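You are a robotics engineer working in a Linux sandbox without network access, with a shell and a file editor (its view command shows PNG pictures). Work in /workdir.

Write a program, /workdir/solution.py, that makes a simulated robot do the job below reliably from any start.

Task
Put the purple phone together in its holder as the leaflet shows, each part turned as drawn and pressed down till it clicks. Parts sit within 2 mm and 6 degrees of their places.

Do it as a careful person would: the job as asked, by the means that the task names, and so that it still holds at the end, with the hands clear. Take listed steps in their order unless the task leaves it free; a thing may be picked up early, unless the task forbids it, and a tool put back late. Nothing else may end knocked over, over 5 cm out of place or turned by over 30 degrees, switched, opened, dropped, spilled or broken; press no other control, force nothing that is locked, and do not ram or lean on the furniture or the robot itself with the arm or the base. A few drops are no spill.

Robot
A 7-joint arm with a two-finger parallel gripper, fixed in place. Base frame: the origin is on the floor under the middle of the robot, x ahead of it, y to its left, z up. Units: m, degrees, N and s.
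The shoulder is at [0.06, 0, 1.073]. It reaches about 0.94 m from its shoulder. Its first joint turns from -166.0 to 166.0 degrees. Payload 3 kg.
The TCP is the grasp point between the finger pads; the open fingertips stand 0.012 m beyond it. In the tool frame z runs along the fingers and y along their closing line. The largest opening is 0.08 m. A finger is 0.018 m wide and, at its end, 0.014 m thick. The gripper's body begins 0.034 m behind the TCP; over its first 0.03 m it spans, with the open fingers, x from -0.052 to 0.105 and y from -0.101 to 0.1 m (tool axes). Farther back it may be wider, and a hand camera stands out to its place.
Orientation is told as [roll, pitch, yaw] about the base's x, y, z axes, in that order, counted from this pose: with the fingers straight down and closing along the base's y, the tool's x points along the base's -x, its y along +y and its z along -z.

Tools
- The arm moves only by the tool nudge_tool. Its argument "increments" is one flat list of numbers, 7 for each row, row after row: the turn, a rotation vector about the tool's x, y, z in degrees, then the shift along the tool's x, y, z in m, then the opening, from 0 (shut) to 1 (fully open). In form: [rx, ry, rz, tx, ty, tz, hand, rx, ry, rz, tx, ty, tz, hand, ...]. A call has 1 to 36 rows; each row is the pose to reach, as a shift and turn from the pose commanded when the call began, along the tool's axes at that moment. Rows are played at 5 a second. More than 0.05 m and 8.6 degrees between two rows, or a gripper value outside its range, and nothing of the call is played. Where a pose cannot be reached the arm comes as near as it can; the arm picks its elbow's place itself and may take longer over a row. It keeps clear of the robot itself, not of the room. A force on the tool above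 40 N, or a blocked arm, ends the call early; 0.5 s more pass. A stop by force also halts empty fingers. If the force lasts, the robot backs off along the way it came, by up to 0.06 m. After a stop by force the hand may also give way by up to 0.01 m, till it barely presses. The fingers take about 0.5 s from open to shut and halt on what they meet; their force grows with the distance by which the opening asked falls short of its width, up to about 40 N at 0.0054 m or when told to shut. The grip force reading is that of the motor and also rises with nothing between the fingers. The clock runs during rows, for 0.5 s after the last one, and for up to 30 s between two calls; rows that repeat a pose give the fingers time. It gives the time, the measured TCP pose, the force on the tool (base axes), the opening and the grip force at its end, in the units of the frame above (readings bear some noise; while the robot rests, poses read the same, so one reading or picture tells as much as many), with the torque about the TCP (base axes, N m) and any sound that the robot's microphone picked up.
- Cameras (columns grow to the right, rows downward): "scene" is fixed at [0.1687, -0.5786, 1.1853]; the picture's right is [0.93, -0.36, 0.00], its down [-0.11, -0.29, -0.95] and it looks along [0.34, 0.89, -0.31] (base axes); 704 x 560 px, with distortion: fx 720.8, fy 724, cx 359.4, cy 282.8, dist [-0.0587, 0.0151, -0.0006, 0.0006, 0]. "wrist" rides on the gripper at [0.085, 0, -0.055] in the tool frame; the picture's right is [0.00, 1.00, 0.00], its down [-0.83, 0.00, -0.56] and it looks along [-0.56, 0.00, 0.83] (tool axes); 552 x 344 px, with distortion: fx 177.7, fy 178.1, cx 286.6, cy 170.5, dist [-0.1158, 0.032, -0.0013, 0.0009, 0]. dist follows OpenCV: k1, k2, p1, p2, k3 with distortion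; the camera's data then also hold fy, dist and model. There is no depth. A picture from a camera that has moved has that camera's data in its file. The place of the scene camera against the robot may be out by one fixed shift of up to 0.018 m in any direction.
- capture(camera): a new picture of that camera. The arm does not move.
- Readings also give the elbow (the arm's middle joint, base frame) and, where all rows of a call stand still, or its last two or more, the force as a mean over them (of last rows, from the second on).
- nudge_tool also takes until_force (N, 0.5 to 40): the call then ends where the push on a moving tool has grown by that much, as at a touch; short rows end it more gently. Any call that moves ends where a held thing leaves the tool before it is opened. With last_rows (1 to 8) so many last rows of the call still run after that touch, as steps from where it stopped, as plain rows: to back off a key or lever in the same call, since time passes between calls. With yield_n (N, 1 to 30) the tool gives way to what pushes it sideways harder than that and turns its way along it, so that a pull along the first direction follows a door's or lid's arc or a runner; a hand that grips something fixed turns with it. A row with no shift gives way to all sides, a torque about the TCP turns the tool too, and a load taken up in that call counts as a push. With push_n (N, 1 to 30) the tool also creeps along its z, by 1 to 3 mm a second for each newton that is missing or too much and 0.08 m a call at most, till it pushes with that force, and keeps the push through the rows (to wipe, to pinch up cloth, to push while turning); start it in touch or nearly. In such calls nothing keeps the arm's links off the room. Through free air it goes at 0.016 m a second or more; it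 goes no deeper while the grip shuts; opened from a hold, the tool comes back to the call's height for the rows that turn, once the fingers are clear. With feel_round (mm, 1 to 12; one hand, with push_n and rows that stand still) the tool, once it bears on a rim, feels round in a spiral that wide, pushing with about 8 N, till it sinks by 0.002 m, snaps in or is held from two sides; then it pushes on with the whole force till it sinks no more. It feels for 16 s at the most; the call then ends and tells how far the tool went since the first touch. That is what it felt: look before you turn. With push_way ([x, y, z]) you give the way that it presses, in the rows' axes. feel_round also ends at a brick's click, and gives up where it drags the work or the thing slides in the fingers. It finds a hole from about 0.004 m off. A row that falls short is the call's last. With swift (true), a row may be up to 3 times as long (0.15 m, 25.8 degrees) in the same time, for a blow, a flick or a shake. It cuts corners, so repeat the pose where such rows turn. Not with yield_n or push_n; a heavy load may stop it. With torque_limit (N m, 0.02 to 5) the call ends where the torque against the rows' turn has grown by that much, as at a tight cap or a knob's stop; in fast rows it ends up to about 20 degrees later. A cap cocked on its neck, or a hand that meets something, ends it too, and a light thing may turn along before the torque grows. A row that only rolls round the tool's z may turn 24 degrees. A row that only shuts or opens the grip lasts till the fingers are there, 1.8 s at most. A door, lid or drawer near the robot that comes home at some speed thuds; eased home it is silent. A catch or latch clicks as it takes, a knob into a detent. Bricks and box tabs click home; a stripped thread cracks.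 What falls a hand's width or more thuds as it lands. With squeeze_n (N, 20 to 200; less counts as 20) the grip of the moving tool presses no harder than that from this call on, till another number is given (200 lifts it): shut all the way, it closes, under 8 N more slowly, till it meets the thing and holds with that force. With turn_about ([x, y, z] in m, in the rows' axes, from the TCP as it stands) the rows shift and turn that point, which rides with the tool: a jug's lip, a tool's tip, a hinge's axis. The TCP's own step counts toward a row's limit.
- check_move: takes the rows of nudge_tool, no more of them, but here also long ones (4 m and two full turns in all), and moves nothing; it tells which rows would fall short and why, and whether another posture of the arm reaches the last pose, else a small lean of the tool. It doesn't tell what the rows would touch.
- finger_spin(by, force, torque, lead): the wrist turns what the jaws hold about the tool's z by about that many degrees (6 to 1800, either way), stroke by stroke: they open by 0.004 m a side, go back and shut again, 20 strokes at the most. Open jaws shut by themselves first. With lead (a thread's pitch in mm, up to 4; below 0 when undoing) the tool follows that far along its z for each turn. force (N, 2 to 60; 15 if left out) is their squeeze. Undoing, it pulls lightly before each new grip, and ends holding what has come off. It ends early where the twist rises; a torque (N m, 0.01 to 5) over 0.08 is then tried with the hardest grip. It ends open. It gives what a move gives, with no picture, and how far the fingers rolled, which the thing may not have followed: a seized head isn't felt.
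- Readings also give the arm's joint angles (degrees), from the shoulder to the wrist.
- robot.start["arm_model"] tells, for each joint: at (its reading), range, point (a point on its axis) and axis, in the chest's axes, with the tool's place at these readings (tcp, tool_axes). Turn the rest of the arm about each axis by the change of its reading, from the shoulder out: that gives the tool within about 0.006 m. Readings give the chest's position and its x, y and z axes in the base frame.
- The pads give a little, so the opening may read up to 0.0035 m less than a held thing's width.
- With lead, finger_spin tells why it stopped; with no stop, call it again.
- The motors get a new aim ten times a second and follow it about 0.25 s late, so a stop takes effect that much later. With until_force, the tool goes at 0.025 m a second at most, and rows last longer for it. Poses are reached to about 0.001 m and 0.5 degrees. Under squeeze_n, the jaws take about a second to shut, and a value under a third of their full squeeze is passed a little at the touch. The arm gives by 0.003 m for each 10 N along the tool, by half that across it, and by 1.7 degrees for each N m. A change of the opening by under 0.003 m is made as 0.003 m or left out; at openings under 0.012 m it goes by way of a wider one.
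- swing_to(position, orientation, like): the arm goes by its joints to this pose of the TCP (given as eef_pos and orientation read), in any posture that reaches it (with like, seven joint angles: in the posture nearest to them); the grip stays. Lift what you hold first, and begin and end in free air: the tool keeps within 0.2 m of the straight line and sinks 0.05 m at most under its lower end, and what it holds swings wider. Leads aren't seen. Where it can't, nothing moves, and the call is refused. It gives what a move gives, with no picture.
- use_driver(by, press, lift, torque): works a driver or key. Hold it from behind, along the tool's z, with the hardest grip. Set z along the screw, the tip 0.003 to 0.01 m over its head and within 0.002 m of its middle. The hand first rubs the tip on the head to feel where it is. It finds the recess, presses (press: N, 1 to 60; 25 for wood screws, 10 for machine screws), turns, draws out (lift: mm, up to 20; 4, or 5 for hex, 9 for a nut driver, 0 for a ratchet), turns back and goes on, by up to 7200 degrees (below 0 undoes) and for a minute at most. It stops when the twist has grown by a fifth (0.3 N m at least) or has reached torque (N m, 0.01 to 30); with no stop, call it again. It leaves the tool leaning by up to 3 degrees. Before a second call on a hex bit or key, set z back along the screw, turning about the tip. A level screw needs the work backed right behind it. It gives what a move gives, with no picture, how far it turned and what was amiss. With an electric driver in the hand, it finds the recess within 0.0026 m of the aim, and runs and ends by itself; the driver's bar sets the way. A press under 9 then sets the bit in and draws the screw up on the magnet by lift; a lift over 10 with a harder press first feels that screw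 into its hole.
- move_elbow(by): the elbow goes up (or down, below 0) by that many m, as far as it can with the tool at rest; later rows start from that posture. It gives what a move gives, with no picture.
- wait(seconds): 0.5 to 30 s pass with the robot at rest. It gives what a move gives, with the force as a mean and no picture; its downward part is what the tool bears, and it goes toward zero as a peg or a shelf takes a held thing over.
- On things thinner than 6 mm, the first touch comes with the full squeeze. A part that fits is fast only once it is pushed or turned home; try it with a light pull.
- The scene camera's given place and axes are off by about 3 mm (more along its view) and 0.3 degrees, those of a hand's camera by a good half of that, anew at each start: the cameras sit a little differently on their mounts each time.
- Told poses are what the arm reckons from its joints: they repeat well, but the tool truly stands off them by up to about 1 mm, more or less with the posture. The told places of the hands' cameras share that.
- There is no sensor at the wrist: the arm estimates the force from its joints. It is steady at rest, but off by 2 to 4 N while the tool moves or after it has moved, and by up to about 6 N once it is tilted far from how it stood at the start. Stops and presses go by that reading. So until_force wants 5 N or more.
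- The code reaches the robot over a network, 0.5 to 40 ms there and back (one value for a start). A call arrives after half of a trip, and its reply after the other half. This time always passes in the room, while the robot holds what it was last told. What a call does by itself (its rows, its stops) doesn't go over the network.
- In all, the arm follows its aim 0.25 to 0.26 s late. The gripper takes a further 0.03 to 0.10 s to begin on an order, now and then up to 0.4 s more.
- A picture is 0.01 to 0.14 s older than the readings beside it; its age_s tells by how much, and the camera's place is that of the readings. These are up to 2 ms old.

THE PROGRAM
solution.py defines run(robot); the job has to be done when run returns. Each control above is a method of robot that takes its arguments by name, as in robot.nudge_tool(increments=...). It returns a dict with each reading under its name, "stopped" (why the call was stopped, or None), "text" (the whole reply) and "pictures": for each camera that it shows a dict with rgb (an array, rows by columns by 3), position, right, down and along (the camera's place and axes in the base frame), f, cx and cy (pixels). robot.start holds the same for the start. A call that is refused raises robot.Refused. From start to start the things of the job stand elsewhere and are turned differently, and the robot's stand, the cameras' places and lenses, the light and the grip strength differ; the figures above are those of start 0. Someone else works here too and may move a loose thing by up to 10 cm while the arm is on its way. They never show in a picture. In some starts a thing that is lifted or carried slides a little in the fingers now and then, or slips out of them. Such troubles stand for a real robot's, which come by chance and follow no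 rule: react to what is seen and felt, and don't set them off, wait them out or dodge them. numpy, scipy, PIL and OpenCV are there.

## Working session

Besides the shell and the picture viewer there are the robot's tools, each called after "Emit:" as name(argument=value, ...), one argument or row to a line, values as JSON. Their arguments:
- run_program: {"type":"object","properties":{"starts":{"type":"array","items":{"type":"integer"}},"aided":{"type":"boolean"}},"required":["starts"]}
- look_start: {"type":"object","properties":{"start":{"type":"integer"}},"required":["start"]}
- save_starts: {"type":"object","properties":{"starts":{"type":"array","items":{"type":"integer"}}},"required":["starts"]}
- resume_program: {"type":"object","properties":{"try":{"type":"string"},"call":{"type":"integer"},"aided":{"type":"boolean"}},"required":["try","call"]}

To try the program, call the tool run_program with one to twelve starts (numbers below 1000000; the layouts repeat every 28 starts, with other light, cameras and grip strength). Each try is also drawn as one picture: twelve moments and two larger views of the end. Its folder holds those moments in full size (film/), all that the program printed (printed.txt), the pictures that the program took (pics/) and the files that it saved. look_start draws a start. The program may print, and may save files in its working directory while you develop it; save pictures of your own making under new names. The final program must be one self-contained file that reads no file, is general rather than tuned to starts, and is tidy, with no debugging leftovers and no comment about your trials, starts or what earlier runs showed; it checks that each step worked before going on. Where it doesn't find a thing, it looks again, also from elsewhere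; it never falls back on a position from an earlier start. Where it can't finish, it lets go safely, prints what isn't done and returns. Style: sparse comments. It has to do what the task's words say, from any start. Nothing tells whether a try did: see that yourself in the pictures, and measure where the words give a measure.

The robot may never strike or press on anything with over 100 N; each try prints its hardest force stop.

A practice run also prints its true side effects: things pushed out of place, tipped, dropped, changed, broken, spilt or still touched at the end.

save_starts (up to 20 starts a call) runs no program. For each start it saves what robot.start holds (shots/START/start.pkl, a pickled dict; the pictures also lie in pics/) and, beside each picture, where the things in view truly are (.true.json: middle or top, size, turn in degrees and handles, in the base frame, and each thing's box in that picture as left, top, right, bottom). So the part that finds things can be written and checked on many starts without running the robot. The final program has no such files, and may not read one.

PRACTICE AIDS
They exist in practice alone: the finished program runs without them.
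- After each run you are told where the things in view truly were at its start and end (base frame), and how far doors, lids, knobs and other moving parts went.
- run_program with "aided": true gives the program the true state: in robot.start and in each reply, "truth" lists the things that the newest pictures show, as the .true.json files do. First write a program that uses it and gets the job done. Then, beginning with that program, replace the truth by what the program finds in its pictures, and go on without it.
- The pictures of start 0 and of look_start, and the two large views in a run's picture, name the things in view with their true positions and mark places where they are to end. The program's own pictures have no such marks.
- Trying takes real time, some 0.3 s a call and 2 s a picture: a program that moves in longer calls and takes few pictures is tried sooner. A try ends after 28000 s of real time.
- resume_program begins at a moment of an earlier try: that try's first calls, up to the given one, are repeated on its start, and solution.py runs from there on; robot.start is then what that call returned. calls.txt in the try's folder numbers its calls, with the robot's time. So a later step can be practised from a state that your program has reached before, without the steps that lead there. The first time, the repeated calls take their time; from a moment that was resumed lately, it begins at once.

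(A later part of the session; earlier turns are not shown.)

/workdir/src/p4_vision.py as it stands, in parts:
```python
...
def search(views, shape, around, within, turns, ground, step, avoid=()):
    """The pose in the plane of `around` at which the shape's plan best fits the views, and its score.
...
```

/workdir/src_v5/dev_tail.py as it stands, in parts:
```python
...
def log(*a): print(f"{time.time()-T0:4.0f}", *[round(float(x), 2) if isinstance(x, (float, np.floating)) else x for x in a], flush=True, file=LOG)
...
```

```bash
cd /workdir && sed -n 1,290p src/p6_job.py
```

```text
# ---------------------------------------------------------------- the job

CRUISE, CARRY = 20.0, 14.0  # heights of the fingertips in the phone's frame
CALIBRATION_VIEWS = [(-60, -25, 45), (-40, -32, 90), (40, -32, 90), (60, -25, 135), (85, 0, 180), (-10, 0, 180),
                     (60, 30, 225)]
PHONE_VIEWS = [(75, 0, 180), (0, 0, 180), (0, -40, 90)]
SEARCH_GRID = [(x, y) for x in range(-340, 400, 140) for y in (-110, 30)]
FIRMEST_PRESS = 31.0
ATTEMPTS = 20


@dataclass
class Grip:
    tool: np.ndarray
    width: float
    depth: float = 0.0      # how far the fingertips feel their way down beside a stray part
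    grounded: bool = False  # they will meet the ground there
    usual: bool = True      # the part can go into the phone in this grip


class Job:
    def __init__(self, robot):
        self.robot, self.arm = robot, Arm(robot)
        self.mount = np.eye(4)
        self.phone = frame(450, 200, BENCH_GUESS)
        self.mats, self.homes = {}, {}
        self.levels = {name: [] for name in MATS}
        self.left = list(STEPS)
        self.misses = []   # where the fingers have failed to get hold of the part whose turn it is
        self.perch = None  # the post on which that part should be standing

    # ---- getting about

    def raised(self, tool, height=CRUISE):
        return frame(z=max(0.0, self.phone[2, 3] + height - lowest_tip(tool))) @ tool

    def rise(self, height=CRUISE):
        above = self.raised(self.arm.aim, height)
        if above[2, 3] > self.arm.aim[2, 3] + 2:
            self.arm.move(above, pace=10, rest=0, touching=self.arm.width < 1 or self.arm.gap > 0)

    def travel(self, tool, gap):
        """Takes the empty hand to a pose, or to above it if it lies below the cruising height."""
        self.rise()
        self.arm.gap = min(gap, 80)
        self.arm.move(self.raised(tool))

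    def look_from(self, tool, gap=80):
        self.travel(within_reach(self.raised(tool)), gap)
        reply = self.robot.capture(camera="wrist")
        keep(self, reply["pictures"]["wrist"])  #D
        view = View(reply["pictures"]["wrist"], self.mount)
        view.hide_hand(self.arm.pose, self.arm.width)
        return view

    def overhead(self, spot, size):
        """A pose from which the camera looks down on all that lies within `size` of a spot."""
        tool = self.raised(spot @ camera_over(-15 - 0.4 * size, 0, 0.6 * size, 0))
        if stretch(tool) > REACH or abs(winding(tool)) > 130:
            pitch = 20 if stretch(tool) > REACH - 60 else 0
            tool = frame(*spot[:3, 3], azimuth(spot) + 160) @ hand_at(57, 0, 0.7 * size, 0, pitch)
        return tool

    # ---- the work place

    def survey(self, spot):
        return self.look_from(spot @ camera_over(0, -170, 260, 90))

    def first_views(self):
        yield View(self.robot.start["pictures"]["scene"])
        for bearing in (30, 65, 0, 100):
            yield self.survey(frame(yaw=bearing) @ frame(600, 0, BENCH_GUESS + 20, -90))

    def find_holder(self):
        for guess, likely in map(between_mats, self.first_views()):
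            log("guess", xyz(guess), likely)  #D
            if likely > 0.12:
                view = self.survey(guess)
                pose, _ = search([view], HOLDER, guess, 100, np.arange(-30, 31, 3), None, 2.5)
                self.phone, score = refine([view], HOLDER, pose, [5, 5, 0, 0, 0, 3])
                log("survey", xyz(self.phone), score)  #D
                if score > 0.45:
                    return
        raise Trouble("the holder was not found")

    def touch_pad(self):
        spot = self.phone @ hand_at(0, 0, 0, 90)
        self.travel(spot, 0)
        self.arm.move(self.raised(spot, 6), pace=5)
        if not self.arm.feel_down(self.phone[2, 3] - 15, step=1.5, force=7):
            raise Trouble("the holder's pad was not felt")
        self.phone = at_height(self.phone, lowest_tip(self.arm.pose) + 0.2)

    def calibrate(self):
        """Finds the holder and the camera's true place on the hand from views all round the holder."""
        def seen_by(view, guess):
            return inv(view.pose @ twist(guess[6:])) @ self.phone @ twist(guess[:6])

        for height in (38, 50):
            views = [self.look_from(self.phone @ camera_over(x, y, height, heading))
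                     for x, y, heading in CALIBRATION_VIEWS]
            values, score = fit(views, HOLDER, seen_by, [5, 5, 0, 0, 0, 2, 3, 3, 3, 0.3, 0.3, 0.3], (5.0, 2.5, 0.7))
            self.phone, self.mount = self.phone @ twist(values[:6]), self.mount @ twist(values[6:])
            log("calibrated", xyz(self.phone), values, score)  #D
            if score > 0.3:
                return
        raise Trouble("the holder could not be measured")

    def find_mat(self, name):
        known = [self.mats[name]] if name in self.mats else []
        around = self.mats.get(name, self.phone @ frame(240 if name == "small" else -230, -30, POST_TOP))
        for stand in (self.phone, around):
            view = self.survey(stand)
            found = [search([view], laid_mat(name, parts), around, 160, np.arange(-44, 45, 2), "table", 3)
                     for parts in (self.left, self.left[1:])]
            fits = [refine([view], [MATS[name]], guess, [5, 5, 0, 0, 0, 3])
                    for guess in known + [pose for pose, likely in found if likely > 0.5]]
            pose, score = max(fits, key=lambda result: result[1], default=(None, 0))
            log(name, [s for _, s in found], pose is not None and xyz(inv(self.phone) @ pose), score)  #D
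            if score > 0.35:
                self.mats[name] = pose
                return
        if not known:
            raise Trouble(f"the mat with the {name} parts was not found")

    def post(self, part):
        x, y, turn = part.rest
        return self.mats[part.mat] @ self.homes.get(part.name, frame(x, y, 0, turn))

    def seat(self, part):
        return self.phone @ frame(*part.seat)

    def relief(self, posts=True):
        """All that stands on the table, other than the part whose turn it is."""
        things = [(pose, [MATS[name]]) for name, pose in self.mats.items()] + [(self.phone, HOLDER)]
        things += [(self.post(part), post_under(part)) for part in STEPS if posts]
        things += [(self.post(part), part.shape) for part in self.left[1:]]
        things += [(self.seat(part), part.shape) for part in STEPS if part not in self.left]
        things += [(self.phone, BAY_GUIDES)] * (STEPS[0] not in self.left)
        return Relief(things, self.phone[2, 3] + TABLE)

    # ---- finding a part

    def find_on_post(self, part, post):
        gap = round(part.width) + 5
        view = self.look_from(self.overhead(post @ frame(yaw=part.grip[3]), part.size), gap)
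        pose, score = search([view], part.shape, post, 12, np.arange(-9, 10, 3), "mat", max(0.5, part.size / 60))
        log("  search", xyz(inv(post) @ pose), score)  #D
        if score < 0.38 or apart(pose, post) > 7:
            return None
        views = [view, self.look_from(self.usual_grip(part, pose), gap)]
        pose, score = refine(views, part.shape, pose, [2, 2, 1, 0, 0, 4])
        log("  refine", xyz(inv(post) @ pose), score, truth(self, part, pose))  #D
        if score < 0.13 or apart(pose, post) > 7 or abs(pose[2, 3] - post[2, 3]) > 2.5:
            return None
        self.levels[part.mat].append(pose[2, 3])
        pose = at_height(pose, np.median(self.levels[part.mat] + [post[2, 3]] * 2))
        self.homes.setdefault(part.name, inv(self.mats[part.mat]) @ pose)
        return pose

    def overviews(self, spots):
        return [self.look_from(self.overhead(spot @ frame(0, -25, 0, 90), 150)) for spot in spots]

    def sighting(self, part, view, spot, within, step):
        """The likeliest pose of the part round a spot, its score and the ground on which it shows."""
        if part.size > 30:  # it keeps its heading, but may lean on things
            turns = np.arange(-42, 43, 6)
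            grounds = ("mat", "table", "slate") if part.name == "back shell" else (None,)
            trials = [(ground, height, lean) for ground in grounds for height in (-10, -3, 4)
                      for lean in ((0, 0), (14, 0), (-14, 0), (0, 11), (0, -11))]
        else:
            turns = np.arange(-180, 180, np.clip(120 * step / part.size, 6, 15))
            trials = [(ground, height, (0, 0)) for ground, height in GROUNDS.items()]
            if not part.tumbled and apart(spot, self.phone) < 85:
                trials.append((None, 7, (0, 0)))
        alike = [(self.post(other) if other in self.left else self.seat(other), max(8, 0.8 * other.size))
                 for other in STEPS if other.name != part.name and max(other.size, part.size) < 20]
        around, found = frame(*spot[:2, 3], self.phone[2, 3], yaw_of(self.phone)), []
        for ground, height, lean in trials:
            pose, likely = search([view], part.shape, around @ twist([0, 0, height, *lean, 0]), within, turns, ground,
                                  step, alike)
            found.append((pose, likely - 0.15 * (ground is None and part.size < 30), ground))
        return max(found, key=lambda sighting: sighting[1])

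    def locate(self, part, views, guess, ground, step):
        """Settles the height and tilt of a sighted part from several views; gives its pose and how sure that is."""
        relief = self.relief()
        pose, likely = max((search(views, part.shape, at_height(guess, self.phone[2, 3] + height), 8 + part.size / 8,
                                   (-5, 0, 5), ground, step) for height in np.arange(TABLE, 12, 2)),
                           key=lambda found: found[1])
        tilted, _ = refine(views, part.shape, pose, [3, 3, 3, 8, 8, 5], scales=(4.0, 2.0, 0.7))
        under = relief.under(apply(pose, part.footprint))
        flat = np.ptp(under) == 0 and abs(pose[2, 3] - under.max()) < 3
        if flat or tilt_of(tilted) < 6:
            pose, score = refine(views, part.shape, levelled(pose if flat else tilted), [2, 2, 2, 0, 0, 3])
        else:
            pose, score = refine(views, part.shape, tilted, [1, 1, 1, 2, 2, 2], scales=(0.7,))
        likely = search(views, part.shape, pose, 1, (0,), ground, step)[1]
        face = search(views, part.shape, pose, 1, (0,), None, step)[1]
        colours = min(resemblance(view, part.shape, pose) for view in views)
        buried = self.relief(posts=False).clearance(apply(pose, [(*part.body[:2], 0)])) < -3.5
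        log("    locate", part.tumbled and np.array(part.body[2:7]), xyz(inv(self.phone) @ pose), tilt_of(pose), ground, "L", likely, "F", face, "S", score, buried, flat, "C", colours, truth(self, part, pose))  #D
        if flat:
            pose = at_height(pose, under.max())
        face_up = 0 if part.tumbled else 0.2 * (min(face, 0.3) - 0.15)
        return pose, (0.3 * likely + 0.3 * score + 0.4 * colours + face_up) * (not buried)

    def inspect(self, part, guess):
        """A close look from three sides at what may be the part; gives how it lies, its pose and how sure that is."""
        spot, step = frame(*guess[:3, 3], yaw_of(self.phone)), max(0.5, part.size / 45)
        views = [self.look_from(self.overhead(spot @ frame(yaw=180), 1.5 * part.size + 12))]
        found = [(lying, *self.sighting(lying, views[0], spot, 9 + 0.9 * part.size, step)) for lying in part.attitudes]
        _, pose, best, _ = max(found, key=lambda sighting: sighting[2])
        log("  close", xyz(inv(self.phone) @ pose), [round(f[2], 2) for f in found], truth(self, part, pose))  #D
        if best < 0.3:
            return part, pose, 0.0
        spot = frame(*pose[:3, 3], yaw_of(self.phone))
        views += [self.look_from(spot @ frame(yaw=heading) @ camera_over(-45 - 0.5 * part.size, 0, 0.9 * part.size, 0))
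                  for heading in (135, 45)]
        result = max(((lying, *self.locate(lying, views, pose, ground, step)) for lying, pose, likely, ground in found
                      if likely > best - 0.3), key=lambda located: located[2])
        log("  fitted", bool(result[0].tumbled), xyz(inv(self.phone) @ result[1]), tilt_of(result[1]), result[2], truth(self, part, result[1]))  #D
        return result

    def leads(self, part, changed):
        """Places worth a close look: first where the room has changed, then wherever something looks like the part."""
        post, last = self.post(part), self.arm.last_shut @ TIP
        likely = sorted([*changed, (post, 30), (last, 18)],
                        key=lambda lead: -lead[1] / (1 + (apart(lead[0], last) / (60 + part.size)) ** 2))
        log("  changes", [(*xyz(inv(self.phone) @ p)[:2].round().tolist(), int(a)) for p, a in likely[:5]], truth(self, part, self.phone))  #D
        for centre, _ in likely[:8]:
            yield frame(*np.average([place[:3, 3] for place, _ in likely], axis=0, weights=[
                amount ** 2 * (apart(place, centre) < 6 + 1.5 * part.size) for place, amount in likely]))
        yield post
        grid = [self.phone @ frame(x, y, POST_TOP) for x, y in SEARCH_GRID]
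        for spot in sorted(grid, key=lambda spot: apart(spot, last)):
            pose, likely, _ = self.sighting(part, *self.overviews([spot]), spot, 100, max(1.0, part.size / 30))
            log("  sighted", xyz(inv(self.phone) @ pose), likely, truth(self, part, pose))  #D
            if likely > 0.5 and apart(pose, self.phone) > 80:
                yield pose

    def hunt(self, part, spots, before):
        """Finds a part that is not on its post; gives how it lies and its pose."""
        for name in MATS:
            self.find_mat(name)
        changed = [(place, amount * (0.3 if apart(place, self.post(part)) < 5 + part.size else 1))
                   for old, new in zip(before, self.overviews(spots))
                   for place, amount in changes(old, new, self.phone[2, 3] - 4, part.size)]
        best, tried = (0.0, None, None), []
        for lead in self.leads(part, changed):
            if all(apart(lead, other) > 8 + 0.6 * part.size for other in tried):
                tried.append(lead)
                lying, pose, score = self.inspect(part, lead)
                novelty = max((amount for place, amount in changed if apart(place, pose) < 6 + part.size), default=0)
                score += (score > 0) * min(novelty / 140, 0.25)
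                score -= 0.12 * sum(apart(pose, miss) < 5 for miss in self.misses)
                log("  weighed", score, novelty)  #D
                best = max(best, (score, lying, pose), key=lambda found: found[0])
                if best[0] > max(0.7 - 0.05 * len(tried), 0.5):
                    break
        if best[0] < 0.25:
            raise Trouble(f"the {part.name} was not found")
        return best[1:]

    # ---- handling a part

    def usual_grip(self, part, pose):
        """The hand upright if the arm reaches that far, else leaning as little as will do."""
        x, y, z, heading = part.grip
        leeway = 33 if part.width > 60 else 0
        tools = [pose @ hand_at(x - leeway * pitch / 24, y, z, heading, pitch)
                 for pitch in sorted(range(-24, 25, 3), key=abs)]
        tool = min(tools, key=lambda tool: max(stretch(tool), REACH))
        if leeway and stretch(tool) > FULL_REACH:  # by its near end, and higher so as to clear the holder's guides
            tool = pose @ hand_at(56, y, 1.7, heading, -24)
        return tool

    def grip_choices(self, part, pose):
        """Ways to stand the fingers astride a stray part, level with its top, each with what speaks against it."""
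        x, y, *sides, _, _, top, _ = part.body
        if tilt_of(pose) < 1 and not part.tumbled:
            yield frame(z=top - part.grip[2]) @ self.usual_grip(part, pose), part.width, 0.0
        for heading in (0, 90, 180, 270):
            length, width = sides[::-1] if heading % 180 else sides
            most = min(length / 2 + 4.5, 36)
            for shift in np.linspace(-most, most, 15) if width < 70 else ():
                inner = np.clip(shift, 2 - length / 2, length / 2 - 2)
                spot = levelled(pose @ frame(x, y, top, heading) @ frame(inner)) @ frame(shift - inner)
```

```bash
cd /workdir && sed -n 290,560p src/p6_job.py; cat src/dev_tail.py; cat dev.py; cat summ.py
```

```text
                spot = levelled(pose @ frame(x, y, top, heading) @ frame(inner)) @ frame(shift - inner)
                cost = 0.6 + (shift / most) ** 2
                roll = np.clip(np.degrees(np.arcsin((pose @ frame(yaw=heading))[2, 1])), -14, 14)
                pitches = (0, -12, -24, 24) if stretch(spot @ hand_at(0, 0, 0, 0)) > REACH else (0,)
                for share, pitch in product((0, 0.4, 0.7, 1) if abs(roll) > 4 else (0,), pitches):
                    tool = spot @ twist([0, 0, 0, share * roll, 0, 0]) @ hand_at(0, 0, 0, 0, pitch)
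                    yield tool, width, cost + abs(pitch) / 40
                if part.tumbled:  # a hand that leans back now can turn the part further
                    yield spot @ hand_at(0, 0, 0, 0, -12) @ frame(-4), width, cost - 2

    def free_grip(self, part, pose, relief, daring=0.0):
        """The grip on a stray part in which the fingers reach furthest down its sides; `daring` varies the choice."""
        best, best_score = None, -np.inf
        for tool, width, cost in self.grip_choices(part, pose):
            soles, wide_soles = (apply(tool, sole_points(width + 5, margin)) for margin in (1.2, 4))
            x, y, _ = apply(inv(pose), soles).T
            if abs(winding(tool)) > 135 or stretch(tool) > FULL_REACH or any(
                    outline_distance(x, y, layer).min() < 0 for layer in part.shape if layer[5] == 0):
                continue
            sink = width / 2 * abs((inv(tool) @ pose)[1, 2])
            wanted = min(part.body[6] - (-2 if part.tumbled else part.grip[2]), 15 - 2 * sink)
            bite, safe_bite = (min(relief.clearance(points) - sink, wanted) for points in (soles, wide_soles))
            score = min(bite, 3) + 0.3 * np.clip(safe_bite, 0, 3) - cost - 0.1 * sink
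            score += daring * self.arm.dice.random()
            if score > best_score and bite > (1.7 if part.is_card else 0.6):
                best_score = score
                best = Grip(tool @ frame(z=bite + sink), width, bite + 2 * sink, bite < wanted, cost == 0)
        return best

    def drag_ways(self, part, pose, relief):
        """Straight ways to drag the part with the shut fingers: shifts, each with a hand's pose that gets that far."""
        square = self.mats[part.mat] if apart(pose, self.phone) > 120 else self.phone
        turn = wrap(yaw_of(square) - yaw_of(pose), 90) * part.is_card
        top = levelled(pose @ frame(*part.body[:2], part.body[6]))
        sunk = np.minimum((points := apply(pose, part.footprint))[:, 2] - relief.under(points), 0)
        fingers = [top @ frame(yaw=heading) @ hand_at(x, y, 0, 0)
                   for y, x, heading in product((0, -11, 11), (0, -7, 7), (180, 90, 270, 0))]
        fingers = [tool for tool in fingers if abs(winding(tool)) < 110 and stretch(tool) < FULL_REACH]
        for bearing in np.radians(yaw_of(square) + np.arange(0, 360, 45)):
            way, usable = [], fingers
            for distance in range(0, 230, 2):
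                shift = frame(distance * np.cos(bearing), distance * np.sin(bearing)) @ top @ frame(
                    yaw=turn * min(distance / 10, 1)) @ inv(top)
                points = apply(shift @ pose, part.footprint)
                usable = [tool for tool in usable if relief.clearance(apply(shift @ tool, sole_points(2, 2))) > -0.1]
                if not usable or (points[:, 2] - relief.under(points) < sunk - 1).any():
                    break
                way.append((shift, usable[0]))
                if relief.under((shift @ top)[:3, 3]) < relief.under(top[:3, 3]) - 1:
                    break
            yield way

    def make_room(self, part, pose, relief):
        """Drags a part that can't be gripped where it lies away from what is in the way, or a card over an edge."""
        plans, ways = [], list(self.drag_ways(part, pose, relief))
        for way in ways:
            for index, (shift, _) in enumerate(way):
                moved = shift @ pose
                if not part.is_card:
                    moved = at_height(levelled(moved), relief.under(apply(moved, part.footprint)).max())
                if index > 1 and self.free_grip(part, moved, relief):
                    plans.append(way[:index + (3 if part.is_card else 6)])
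                    break
        plans = plans or [way[:min(len(way) - 3, 14)] for way in ways if len(way) > 8]
        if not plans:
            raise Trouble(f"there is no room for the fingers beside the {part.name}")
        way = min(plans, key=lambda plan: len(plan) + 6 * self.arm.dice.random())[:18]
        arm, tool = self.arm, way[-1][1]
        self.travel(tool, 0)
        arm.move(frame(z=3 + part.size * np.sin(np.radians(tilt_of(pose)))) @ tool, pace=5, until_force=8)
        arm.feel_down(lowest_tip(tool) - 3, step=0.5, force=1.8)
        stops = [shift @ at_height(arm.aim, arm.pose[2, 3] - 0.7) for shift, _ in way]
        arm.move(stops[0], stops[min(5, len(way) - 1)], stops[-1], pace=1.2, touching=True)
        self.rise()
        log("  slid", xyz(inv(pose) @ way[-1][0] @ pose), "to", xyz(inv(self.phone) @ way[-1][0] @ pose), truth(self, part, way[-1][0] @ pose))  #D

    def pick(self, part, pose, grip):
        """Grips the part and lifts it; returns its pose in the tool's frame."""
        arm = self.arm
        above = grip.tool @ frame(z=-grip.depth - 1.5) if grip.depth else grip.tool
        self.travel(grip.tool @ frame(z=-20) if grip.depth else above, round(grip.width) + 5)
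        gently = 11 <= grip.width < 30 and not grip.grounded
        if gently:
            arm.trim_fingers(grip.width + 5.27)
        if grip.depth:
            arm.move(above, pace=3, until_force=8)
        arm.settle(above, 0.4)
        if grip.depth:
            gently &= not arm.feel_down(lowest_tip(grip.tool) + (-2 if grip.grounded else 0.4))
            log("  felt", lowest_tip(arm.pose) - lowest_tip(grip.tool), gently)  #D
            if lowest_tip(arm.pose) - lowest_tip(grip.tool) > max(2.5, grip.depth / 2):
                raise Trouble(f"the fingers do not get down beside the {part.name}")
        # A thin part is easily kicked over, so the jaws first stop just short of it.
        if gently:
            arm.stroke(arm.width - 5)
        w1 = arm.width  #D
        arm.set_fingers(0)
        log("  gripped", grip.width, arm.width, w1, truth(self, part, pose))  #D
        if not -2.6 - 0.004 * tilt_of(pose) * grip.width < arm.width - grip.width < 1.5:
            raise Trouble(f"the {part.name} is not held by its sides")
        held = inv(arm.pose) @ levelled(pose)
        held[1, 3] = (inv(grip.tool) @ pose)[1, 3]
        self.rise(CARRY + part.size * np.sin(np.radians(tilt_of(pose))))
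        return held

    def route(self, part, held):
        """Stops that keep a small part over clear ground: between the posts, then along the front of the holder."""
        if part.size > 30:
            return []
        mat, (x, y, turn), stops = self.mats[part.mat], part.rest, []
        round_front = part.seat[0] < 40 and not part.is_card
        if apart(self.arm.aim @ held, self.post(part)) < 10 and (x > -60 or round_front):
            lane = min(y + 26, 21)
            way_out = next((row for row in (21, -30) if row <= lane + 1 and (
                not round_front or (inv(self.phone) @ mat @ frame(-120, row))[1, 3] < -65)), -82)
            column = min(x - 15, -54)
            stops = [mat @ frame(*place, 0, turn) for place in (
                (x - 15, lane), (column, lane), (column, way_out), (-125 if round_front else -100, way_out))]
        if round_front and apart(self.arm.aim @ held, self.seat(part)) > 90:
            stops.append(self.phone @ frame(part.seat[0], -80))
        return [stop @ inv(held) for stop in stops]

    def carry(self, *stops):
        height = max(CARRY, lowest_tip(self.arm.aim) - self.phone[2, 3])
        self.arm.move(*[frame(z=self.phone[2, 3] + height - lowest_tip(stop)) @ stop for stop in stops], pace=24)

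    def place(self, part, held):
        tool = self.raised(self.seat(part) @ frame(z=1.4) @ inv(held), part.floor)
        self.carry(*self.route(part, held), tool)
        log("  held", self.arm.width, truth(self, part, self.arm.pose @ held))  #D
        self.arm.settle(tool, 0.22, part.size)
        log("  release", self.arm.width, xyz(inv(self.seat(part)) @ self.arm.pose @ held))  #D
        self.let_go()
        log("  placed", truth(self, part, self.seat(part)))  #D

    def put_down(self, part, held, post):
        tools = [post @ frame(z=0.5, yaw=turn) @ inv(held) for turn in sorted(range(-90, 91, 10), key=abs)]
        tool = within_reach(min(tools, key=lambda tool: max(abs(winding(tool)), 135)))
        self.carry(tool)
        self.arm.move(tool, pace=4, touching=True, until_force=10)
        self.let_go()
        self.perch = post
        log("  put back", truth(self, part, post))  #D

    def turn_over(self, part):
        """Tips the hand on its side just above a clear spot, so that the part rolls over as it is let go."""
        spot = self.mats["small"] @ frame(0, 20) if part.is_card else self.phone @ frame(55, -105, TABLE)
        upright, tipped, low = (spot @ hand_at(0, 0, z, 160, pitch) for z, pitch in ((70, 0), (90, 85), (56, 85)))
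        self.carry(upright)
        self.arm.move(upright, tipped)
        try:
            self.arm.move(low, pace=5, touching=True, until_force=10)
            self.arm.set_fingers(self.arm.width + 12)
        finally:
            self.arm.move(tipped, upright, pace=15)
        log("  turned over", truth(self, part, self.phone))  #D

    def let_go(self):
        self.arm.set_fingers(max(12.5, self.arm.width + 5))
        self.rise()

    def press(self, part):
        """Presses with the shut fingers till the part clicks; tells whether it is home."""
        spot = self.phone @ hand_at(*part.press, part.grip[3])
        self.travel(spot, 0)
        self.arm.set_fingers(0)
        for wary in (True,) * 6 + (False,):
            if not self.arm.bear_down(spot, 5 if part is STEPS[0] else FIRMEST_PRESS, wary):
                break
        proud = lowest_tip(self.arm.pose) - lowest_tip(spot)
        self.rise()
        return self.check_chassis(proud) if part is STEPS[0] else self.arm.clicked

    def check_chassis(self, proud):
        """The chassis has no catch: it is home when it lies flat on the pad, and then it tells the phone's place."""
        views = [self.look_from(self.phone @ camera_over(x, y, CRUISE, heading)) for x, y, heading in PHONE_VIEWS]
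        pose, score = refine(views, CHASSIS_MARKS, self.phone, [2, 2, 1, 0, 0, 1])
        offset = untwist(inv(self.phone) @ pose)
        log("phone", offset, score, proud)  #D
        if score < 0.3 or proud > 1 or np.abs(offset).max() > 1.8:
            return False
        self.phone = at_height(pose, self.phone[2, 3])
        return True

    def put_in(self, part, held):
        self.place(part, held)
        return self.arm.clicked or self.press(part)

    def advance(self, part, attempt, spots, before):
        """Brings the part a step nearer to its place from wherever it lies; tells whether it is home."""
        perch, self.perch = self.perch, None
        lying, pose = part, None if perch is None else self.find_on_post(part, perch)
        if pose is None:
            lying, pose = self.hunt(part, spots, before)
        elif stretch(tool := self.usual_grip(part, pose)) <= FULL_REACH:
            return self.put_in(part, self.pick(part, pose, Grip(tool, part.width)))
        relief = self.relief()
        grip = self.free_grip(lying, pose, relief, 0.7 * min(max(attempt - 1, 0), 3))
        seated = not lying.tumbled and apart(pose, self.seat(part)) < 1.2 and tilt_of(pose) < 8
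        if seated and (attempt % 3 == 1 or grip is None):
            return self.press(part)
        if grip is None:
            self.make_room(lying, pose, relief)
            return False
        log("  free grip", untwist(inv(pose) @ grip.tool @ TIP @ twist([0, 0, 0, 0, 180, 0])), grip.width, grip.depth, grip.grounded, "U" if grip.usual else "")  #D
        self.misses.append(pose)
        held = self.pick(lying, pose, grip)
        self.misses.pop()
        if grip.usual:
            return self.put_in(part, held)
        if lying.tumbled:
            self.turn_over(part)
        else:
            self.put_down(part, held, self.post(STEPS[0] if part.mat == "large" else part))
        return False

    def install(self, part):
        log(part.name)  #D
        post, problem = self.post(part), "it would not go home"
        spots = [self.phone @ frame(np.sign((inv(self.phone) @ post)[0, 3]) * 20, -20, POST_TOP),
                 frame(*post[:3, 3], yaw_of(self.phone))]
        before = self.overviews(spots)
        self.perch, self.misses, self.arm.last_shut, self.arm.clicked = post, [], post, False
        for attempt in range(ATTEMPTS):
            try:
                if self.advance(part, attempt, spots, before):
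                    return
            except Trouble as trouble:
                log("  TROUBLE", trouble, truth(self, part, self.phone))  #D
                problem = trouble
                self.let_go()
                if self.arm.clicked:
                    return
        raise Trouble(problem)

    def run(self):
        try:
            self.find_holder()
            self.touch_pad()
            self.calibrate()
            for name in MATS:
                self.find_mat(name)
            for part in STEPS:
                self.install(part)
                self.left.remove(part)
        except (Trouble, self.robot.Refused) as trouble:
            print(f"Stopped: {trouble}. Not fitted: {', '.join(part.name for part in self.left)}.")
        self.let_go()
        self.arm.move(frame(z=150) @ within_reach(self.arm.aim), touching=True)


def run(robot):
    Job(robot).run()


import pickle, time, sys
np.set_printoptions(precision=2, suppress=True, linewidth=200)
LOG = open('log.txt', 'w'); T0 = time.time(); TRUTH = {}; INJECT = {}
def log(*a): print(f"{time.time()-T0:4.0f}", *[round(float(x), 2) if isinstance(x, (float, np.floating)) else x for x in a], flush=True, file=LOG)
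def xyz(T): return np.r_[T[:3, 3], yaw_of(T)]
def keep(job, picture):
    tag = job.left[0].name + " " + sys._getframe(2).f_code.co_qualname.replace("Job.", "").split(".")[0] if job.left else "end"
    with open("pics.pkl", "ab") as f: pickle.dump(dict(tag=tag, pic=picture, tool=job.arm.pose, width=job.arm.width, mount=job.mount, phone=job.phone, mats=dict(job.mats), truth=TRUTH.get("now"), t=time.time()-T0), f)
def truth(job, part, pose):
    t = [t for t in TRUTH.get("now") or [] if t["name"].endswith(part.name)]
    return "T<%.1f %.1f %.1f y%.0f t%d>" % (*apply(inv(levelled(pose)), np.array(t[0]["centre"]) * 1000), wrap(t[0]["yaw"] - yaw_of(pose)), t[0]["tilt"]) if t else "T<>"
class Spy:
    def __init__(s, r): s.r = r; s.start = r.start; s.Refused = r.Refused
    def __getattr__(s, k):
        def call(**kw):
            share = INJECT.pop("drop", None) if k == "nudge_tool" else None
            if share is not None:
                rows = np.reshape(kw["increments"], (-1, 7)); n = int(share * (len(rows) - 1))
                rows[n:, 6] = min((INJECT["width"] + 4) / 80, 1); kw["increments"] = [float(x) for x in rows[:n + 3].ravel()]
            o = getattr(s.r, k)(**kw)
            if share is not None: o = dict(o, stopped="INJECTED: the held thing left the tool")
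            t = o.get("truth"); TRUTH["now"] = t["things"] if isinstance(t, dict) and "things" in t else t
            return o
        return call
_run = run
def run(robot):
    try: _run(Spy(robot))
    except Exception:
        import traceback; log("  CRASH", traceback.format_exc()[-900:]); print("CRASH"); raise SystemExit(1)
import pickle,json,time,glob,sys
for f in sorted(glob.glob('/workdir/src/p[0-9]*.py')): exec(compile(open(f).read(),f,'exec'))
np.set_printoptions(precision=2,suppress=True,linewidth=170)
def xyz(T): return np.r_[T[:3,3],yaw_of(T)]
def load(run,want=lambda d:True):
    out=[]
    with open(glob.glob(f'/workdir/runs/{run}*')[0]+'/pics.pkl','rb') as f:
        while True:
            try: d=pickle.load(f)
            except EOFError: return out
            if not want(d): continue
            v=View(d['pic'],d['mount']); v.hide_hand(d['tool'],d['width']); v.__dict__.update({k:d[k] for k in d if k!='pic'}); out.append(v)
def outline(im,v,shape,pose,z,off=(0,0),col=(255,0,255)):
    for x,y,a,b,r,foot,top,_ in shape:
        t=np.radians(np.arange(0,360,15)+7.5); pts=np.c_[x+np.sign(np.cos(t))*(a/2-r)+r*np.cos(t),y+np.sign(np.sin(t))*(b/2-r)+r*np.sin(t),t*0+top]
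        pts=np.concatenate([np.linspace(p,q,4) for p,q in zip(pts,np.roll(pts,-1,0))])
        uv=(v.pixels(apply(inv(v.pose)@pose,pts))-off+.5)*z-.5; cv2.polylines(im,[np.int32(uv*16)],True,col,1,cv2.LINE_AA,4)
def tile(v,crop=(0,0,552,344),z=1.5,over=(),label=None):
    im=cv2.resize(v.rgb[crop[1]:crop[3],crop[0]:crop[2]],None,fx=z,fy=z,interpolation=cv2.INTER_CUBIC); im=(255*np.clip(im/255,0,1)**(1/1.5)).astype(np.uint8).copy()
    for shape,pose in over: outline(im,v,shape,pose,z,crop[:2])
    cv2.putText(im,label or v.tag,(4,14),0,0.5,(255,255,0),1); return im
def sheet(ims,n=2,out='tmp/sheet.png'):
    ims=list(ims)
    while len(ims)%n: ims.append(ims[0]*0)
    cv2.imwrite(out,np.vstack([np.hstack(ims[k:k+n]) for k in range(0,len(ims),n)])[...,::-1])
PART={p.name:p for p in STEPS}

def tr(v,name):
    t=[t for t in v.truth or [] if t['name'].endswith(name)]
    return frame(*np.array(t[0]['centre'])*1000,t[0]['yaw']) if t else None
def first(n,kind):
    seen={}
    def want(d):
        if kind not in d['tag']: return False
        seen[d['tag']]=seen.get(d['tag'],0)+1; return seen[d['tag']]<=n
    return want
def log(*a): print(*[round(float(x),2) if isinstance(x,(float,np.floating)) else x for x in a])
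def truth(*a): return ''
def job(v,name):
    J=Job.__new__(Job); J.phone,J.mats,J.homes,J.left=v.phone,v.mats,{},STEPS[[p.name for p in STEPS].index(name):]
    class A: dice=np.random.default_rng(0)
    J.arm=A; return J
def cases():
    for k,o in enumerate(pickle.load(open('/workdir/tmp/set.pkl','rb'))): o['k']=k; yield o
def views_of(o):
    out=[]
    for d in o['views']:
        v=View(d['pic'],d['mount']); v.hide_hand(d['tool'],d['width']); v.__dict__.update({k:d[k] for k in d if k!='pic'}); out.append(v)
    return out
def crop(v,p,h,px=170,label='',over=()):
    u=np.int32(v.pixels(apply(inv(v.pose),p))); u=np.clip(u,h,[552-h,344-h])
    return cv2.resize(tile(v,(u[0]-h,u[1]-h,u[0]+h,u[1]+h),z=px/2/h,label=label,over=over),(px,px))
import sys,re,glob,numpy as np
def blocks(path):
    out=[]
    for l in open(path):
        m=re.match(r'\s*\d+ ([a-z][a-z ]+)$',l.rstrip())
        if m: out.append([m[1],[]])
        elif out: out[-1][1].append(l.rstrip()[5:].strip())
    return out
def T(l):
    m=re.search(r'T<(.*)>',l); return m[1] if m else ''
def short(lines):
    s=[]
    for l in lines:
        w=l.split()[0]
        if l.startswith('TROUBLE'):
            why=next((v for k,v in (('INJ','inj'),('left the tool','SLIP'),('no room','noroom'),('not found','notfound'),('its sides','notheld'),('force','FORCE'),('get down','nodown'),('reach','reach')) if k in l),l[8:30])
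            s.append(why+('@'+re.sub(r'\.\d','',T(l)) if why in('inj','SLIP','notheld','FORCE') else ''))
        elif w=='fitted':
            t=T(l).split(); s.append(('F' if 'True' in l else 'f')+('?' if not t else '+' if np.hypot(float(t[0]),float(t[1]))<2.5 else '-')+('!' if t and ('True' in l)!=(int(t[4][1:])>60) else ''))
        elif w=='free': s.append('g'+l.split(']')[1].split()[1][:3]+('U' if l.endswith('U') else ''))
        elif w=='put': s.append('back('+re.sub(r'\.\d','',T(l))+')')
        elif w=='press': s.append('CLICK' if 'True' in l else 'noclick')
        elif w in('GIVEUP','CRASH','gave'): s.append(w)
        elif 'passed its limit' in l and w=='>>': s.append('40N')
        elif w=='turned': s.append('turn@'+re.sub(r'\.\d','',T(l)))
        elif w=='slid': s.append('slid@'+re.sub(r'\.\d','',T(l)))
    return ' '.join(s)
if __name__=='__main__':
    for d in sorted(glob.glob(f'runs/{sys.argv[1]}*')):
        print('==',d)
        for name,lines in blocks(d+'/log.txt'):
            if len(sys.argv)>2:
                if sys.argv[2] in name: print('\n'.join(l[:200] for l in lines if not re.match('settle|small|large|release',l))[:int(sys.argv[3]) if len(sys.argv)>3 else 2500])
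            elif short(lines) not in('CLICK','noclick' if name=='chassis' else ''): print(name[:8],short(lines)[:230])
```

```bash
cd /workdir && cat x28.py; cat x26.py | head -50; ls runs | tr '\n' ' ' | cut -c1-3000; cat t9.py
```

```text
def tilt_now(name):
    t = [t for t in TRUTH.get("now") or [] if t["name"].endswith(name)]
    return (t[0]["tilt"], np.array(t[0]["centre"]) * 1000, t[0]["yaw"]) if t else (999, np.zeros(3), 0)
def centre_on(arm, tool, width, side):
    play = (arm.width - width) / 2
    arm.move(tool @ frame(0, side * (play + 1)), pace=1, rest=2)
    target = aim = tool @ frame(0, (inv(tool) @ arm.pose)[1, 3] - side * play)
    for attempt in range(12):
        arm.move(aim, pace=10, rest=2)
        err = untwist(inv(target) @ arm.pose)
        if abs(err[1]) < 0.1 + 0.01 * attempt and np.abs(err[:3]).max() < 0.6: break
        aim = target @ TIP @ twist(arm.dice.normal(0, [0.05, 0.05, 0.15, 0.12, 0.12, 0.06])) @ inv(TIP)
    return attempt, err[1]
def xrun(s):
    s.find_holder(); s.touch_pad(); s.calibrate(); s.find_mat("small")
    rng = np.random.default_rng(int(abs(s.mount[0, 3]) * 1e5)); arm = s.arm
    P = {p.name: p for p in STEPS}
    for name in ("link board", "memory card"):
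        part = P[name]; post = s.post(part); alive = True
        for block in range(6):
            pose = s.find_on_post(part, post)
            if pose is None: log("LOST", name); break
            if block == 0: home = pose
            base = s.usual_grip(part, pose); base = base @ frame(0, (inv(base) @ home)[1, 3])
            for k in range(9):
                tool = base @ frame(*rng.normal(0, 0.2, 2), 0, rng.normal(0, 0.5)); t0 = tilt_now(name)
                s.travel(tool, round(part.width) + 5); arm.trim_fingers(part.width + 5.27); arm.move(tool, pace=10)
                n, err = centre_on(arm, tool, part.width, (-1) ** k); ta = tilt_now(name)
                arm.stroke(arm.width - 5); w1 = arm.width; t1 = tilt_now(name); arm.set_fingers(0); w2 = arm.width; t2 = tilt_now(name)
                arm.set_fingers(max(12.5, arm.width + 5)); t3 = tilt_now(name)
                log("TRIAL", name.split()[0], "C", "%.1f %.1f" % (w1 - part.width, w2 - part.width), t1[0], t2[0], t3[0], "pre", ta[0], n, err)
                if t3[0] > 5: alive = False; break
                if abs((inv(base)[:3, :3] @ (t3[1] - pose[:3, 3]))[0]) > 2: break
            arm.stroke(part.width + 12); s.rise()
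            if not alive: break
Job.run = xrun
def tilt_now(name):
    t = [t for t in TRUTH.get("now") or [] if t["name"].endswith(name)]
    return (t[0]["tilt"], np.array(t[0]["centre"]) * 1000, t[0]["yaw"]) if t else (999, np.zeros(3), 0)
def xrun(s):
    s.find_holder(); s.touch_pad(); s.calibrate(); s.find_mat("small")
    rng = np.random.default_rng(int(abs(s.mount[0, 3]) * 1e5))
    P = {p.name: p for p in STEPS}
    for name in ("link board", "memory card", "micro sim"):
        base = P[name]; h = base.grip[3]; z = base.grip[2]; w = base.width; other = {15: 11}.get(w, 15)
        off = lambda d: (0, -d) if h == 90 else (-d, 0)
        conds = dict(B=((0, 0, z, h), w), C=((0, 0, z - 1, h), w), D=((0, 0, z, 270 - h), other), F=((*off(1.5), z, h), w))
        post = s.post(base); alive = True
        for block in rng.permutation(list("BCDF") * 3):
            part = replace(base, grip=conds[block][0], width=conds[block][1])
            pose = s.find_on_post(part, post)
            if pose is None: log("LOST", name); break
            # steer the part back towards the middle of its post
            for k in range(4):
                e = frame(*rng.normal(0, 0.2, 2), 0, rng.normal(0, 0.5)); home = inv(pose) @ post
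                tool = s.usual_grip(part, pose @ e); arm = s.arm
                t0 = tilt_now(name)
                s.travel(tool, round(part.width) + 5); arm.trim_fingers(part.width + 5.27); arm.settle(tool, 0.4)
                arm.stroke(arm.width - 5); w1 = arm.width; t1 = tilt_now(name); arm.set_fingers(0); w2 = arm.width; t2 = tilt_now(name)
                arm.set_fingers(max(12.5, arm.width + 5)); t3 = tilt_now(name)
                log("TRIAL", name.split()[0], block, "%.1f %.1f" % (w1 - part.width, w2 - part.width), t1[0], t2[0], t3[0], np.round(t3[1] - t0[1]), wrap(t3[2] - t0[2]))
                if t3[0] > 5: alive = False; break
                if np.linalg.norm((t3[1] - t0[1])[:2]) > 1.5: break
                pose = pose @ e if False else pose
            s.rise()
            if not alive: break
Job.run = xrun
002_start1 003_start1 004_start1 005_start1 006_start1 007_start1 008_start1 009_start1 010_start1 011_start1 012_start1 013_start1 014_start1 015_start13 016_start13 017_start13 018_start0 018_start13 018_start2 018_start4 019_start13 019_start2 020_start13 020_start2 021_start0 021_start13 022_start3 022_start4 022_start5 022_start6 023_start3 023_start5 024_start13 024_start5 025_start3 025_start5 025_start7 026_start3 027_start0 027_start13 027_start2 027_start3 028_start0 028_start13 028_start2 028_start3 029_start13 029_start2 029_start3 030_start13 030_start2 030_start3 030_start7 031_start10 031_start11 031_start12 031_start7 031_start8 031_start9 032_start12 032_start7 032_start8 033_start10 033_start11 033_start2 034_start10 034_start11 035_start11 035_start2 036_start1 036_start4 036_start6 037_start1 037_start4 037_start6 037_start9 039_start1 039_start4 039_start6 040_start1 040_start4 040_start6 040_start9 041_start28 041_start30 041_start31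 041_start33 042_start29 042_start32 042_start34 042_start35 042_start36 042_start37 042_start38 042_start39 042_start40 042_start41 042_start60 042_start63 043_start36 043_start39 044_start1 044_start6 045_start1 045_start6 046_start1 046_start6 047_start6 048_start39 048_start41 048_start56 048_start57 048_start58 048_start59 048_start60 048_start61 048_start62 048_start63 048_start64 048_start65 049_start41 049_start57 049_start59 049_start61 049_start63 049_start65 050_start59 050_start61 051_start57 051_start62 052_start57 052_start62 053_start66 053_start67 053_start68 053_start69 053_start84 053_start85 055_start66 055_start67 055_start68 055_start69 055_start84 055_start85 055_start86 055_start87 055_start88 055_start89 055_start90 055_start91 056_start1 056_start10 056_start12 056_start3 056_start4 056_start5 056_start8 056_start9 057_start1 057_start10 057_start12 057_start3 057_start4 057_start5 057_start8 057_start9 058_start1 058_start10 058_start12 058_start3 058_start4 058_start5 058_start8 058_start9 
import glob,re,collections,sys
from summ import blocks,T
D=collections.defaultdict(list); SL=collections.Counter(); N=collections.Counter()
for d in sorted(glob.glob('runs/04[2389]*')+glob.glob('runs/05[1-9]*')):
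    try: B=blocks(d+'/log.txt')
    except: continue
    for name,lines in B:
        prev=None
        for i,l in enumerate(lines):
            if l.startswith('gripped') and prev and prev.startswith('refine'):
                w=l.split(); t=T(l).split(); p=T(prev).split()
                if t: D[name].append((int(t[4][1:]),float(w[3])-float(w[1]),float(w[2])-float(w[1]),p[:4],d[5:]))
                N[name]+=1
                nxt=[x for x in lines[i+1:i+4] if 'left the tool' in x and 'INJ' not in x and x.startswith('TROUBLE')]
                SL[name]+=bool(nxt)
            if not l.startswith('settle'): prev=l
for n,v in D.items():
    print('%-17s n=%d slips=%d'%(n,len(v),SL[n]),'tilts>3:',[(a,round(b,1)) for a,b,*_ in v if a>3])
```

```bash
cd /workdir && grep -H "gripped" runs/04[28]*/log.txt runs/055*/log.txt | awk '{ if ($(NF-6)+0 < 0) next; print }' | python3 -c "
import sys,re
for l in sys.stdin:
    m=re.search(r'runs/(\S+)/log.txt:\s*\d+\s+gripped (\S+) (\S+) (\S+) (.*)',l)
    w,g=float(m[2]),float(m[3])
    if g<w-2.6 or g>w+1.5: print(m[1],w,g,m[4],m[5])
" | head -60
```

```text
042_start39 17.0 0.0 21.8 T<107.4 -83.0 -2.9 y1 t0>
042_start39 19.0 0.0 19.0 T<0.7 -0.0 -3.2 y0 t0>
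042_start39 19.0 1.7 25.2 T<0.4 -1.3 -3.1 y-0 t87>
042_start39 17.0 10.9 17.3 T<5.8 -47.1 -1.5 y88 t90>
042_start39 17.0 11.2 17.3 T<2.3 -60.9 -1.8 y85 t90>
042_start39 17.0 10.9 17.3 T<0.2 -61.1 -1.5 y83 t90>
042_start39 17.0 11.2 17.3 T<-1.3 -61.1 -1.4 y82 t90>
042_start39 17.0 11.2 17.3 T<10.6 -63.6 -9.6 y81 t180>
042_start39 19.0 0.0 25.2 T<-54.5 -150.8 -13.2 y149 t0>
042_start39 19.0 0.0 24.8 T<-55.2 -150.7 -12.8 y149 t0>
048_start41 15.0 12.2 15.4 T<4.2 -1.3 -0.4 y177 t94>
048_start58 8.0 0.0 12.5 T<-14.4 26.2 0.8 y4 t0>
048_start62 11.0 7.7 11.2 T<-0.8 0.8 2.9 y-0 t49>
048_start65 11.0 0.0 16.0 T<150.0 117.4 -1.3 y-86 t0>
048_start65 11.0 0.0 16.0 T<152.6 113.8 -2.0 y-87 t0>
048_start65 11.0 0.0 15.4 T<155.2 110.0 -2.2 y-88 t0>
048_start65 11.0 0.0 16.0 T<148.4 119.4 -1.5 y-85 t0>
048_start65 11.0 0.0 16.0 T<150.5 116.3 -1.8 y-86 t0>
048_start65 11.0 0.0 15.7 T<150.4 116.0 -1.6 y-86 t0>
048_start65 11.0 0.0 15.7 T<150.3 114.6 -1.6 y-86 t0>
048_start65 11.0 0.0 16.0 T<149.7 115.3 -1.7 y-86 t0>
048_start65 11.0 0.0 15.4 T<151.6 112.6 -1.7 y-87 t0>
048_start65 11.0 0.0 15.7 T<149.4 115.5 -1.3 y-86 t0>
048_start65 11.0 0.0 15.4 T<149.9 114.5 -1.7 y-86 t0>
055_start67 11.0 7.6 11.2 T<0.4 -1.8 5.0 y0 t102>
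055_start67 15.0 10.8 15.3 T<-0.1 -2.4 -3.8 y-2 t180>
055_start67 11.0 0.0 15.7 T<-0.6 1.1 1.0 y1 t179>
055_start67 11.0 0.0 15.7 T<0.1 0.8 0.8 y1 t178>
055_start67 11.0 0.0 16.0 T<-2.8 -1.2 -0.0 y-16 t180>
055_start67 11.0 3.6 15.8 T<-1.8 -1.5 3.2 y11 t147>
055_start67 11.0 0.0 15.5 T<-0.2 -0.7 -0.6 y-1 t180>
055_start67 11.0 0.0 15.7 T<0.1 -0.1 -0.3 y-3 t179>
055_start67 15.0 10.8 15.3 T<-20.6 -76.1 -8.2 y-94 t180>
055_start67 15.0 11.3 15.3 T<-25.0 -121.4 -8.6 y-96 t180>
055_start67 15.0 11.0 20.3 T<-21.7 -120.7 -10.0 y-95 t180>
055_start68 15.0 12.2 15.0 T<-5.6 1.4 -1.4 y177 t95>
055_start68 15.0 0.0 15.0 T<159.8 -128.0 -1.6 y-0 t90>
055_start68 15.0 0.0 15.0 T<178.8 -201.0 -9.3 y1 t90>
055_start68 15.0 0.0 15.0 T<138.1 -206.0 -6.9 y-1 t90>
055_start68 11.0 0.0 11.2 T<-125.2 -137.1 -4.8 y-90 t90>
055_start68 15.0 0.0 19.7 T<194.1 -129.5 -1.1 y-1 t90>
055_start86 15.0 10.4 15.4 T<4.0 -0.5 6.1 y180 t90>
055_start86 15.0 0.0 20.1 T<137.6 262.9 12.0 y138 t90>
055_start86 15.0 0.0 15.4 T<215.2 -204.6 5.0 y42 t90>
055_start86 15.0 0.0 19.9 T<183.6 -102.9 -1.6 y48 t90>
055_start86 15.0 12.3 15.6 T<17.9 16.1 -12.5 y3 t0>
```

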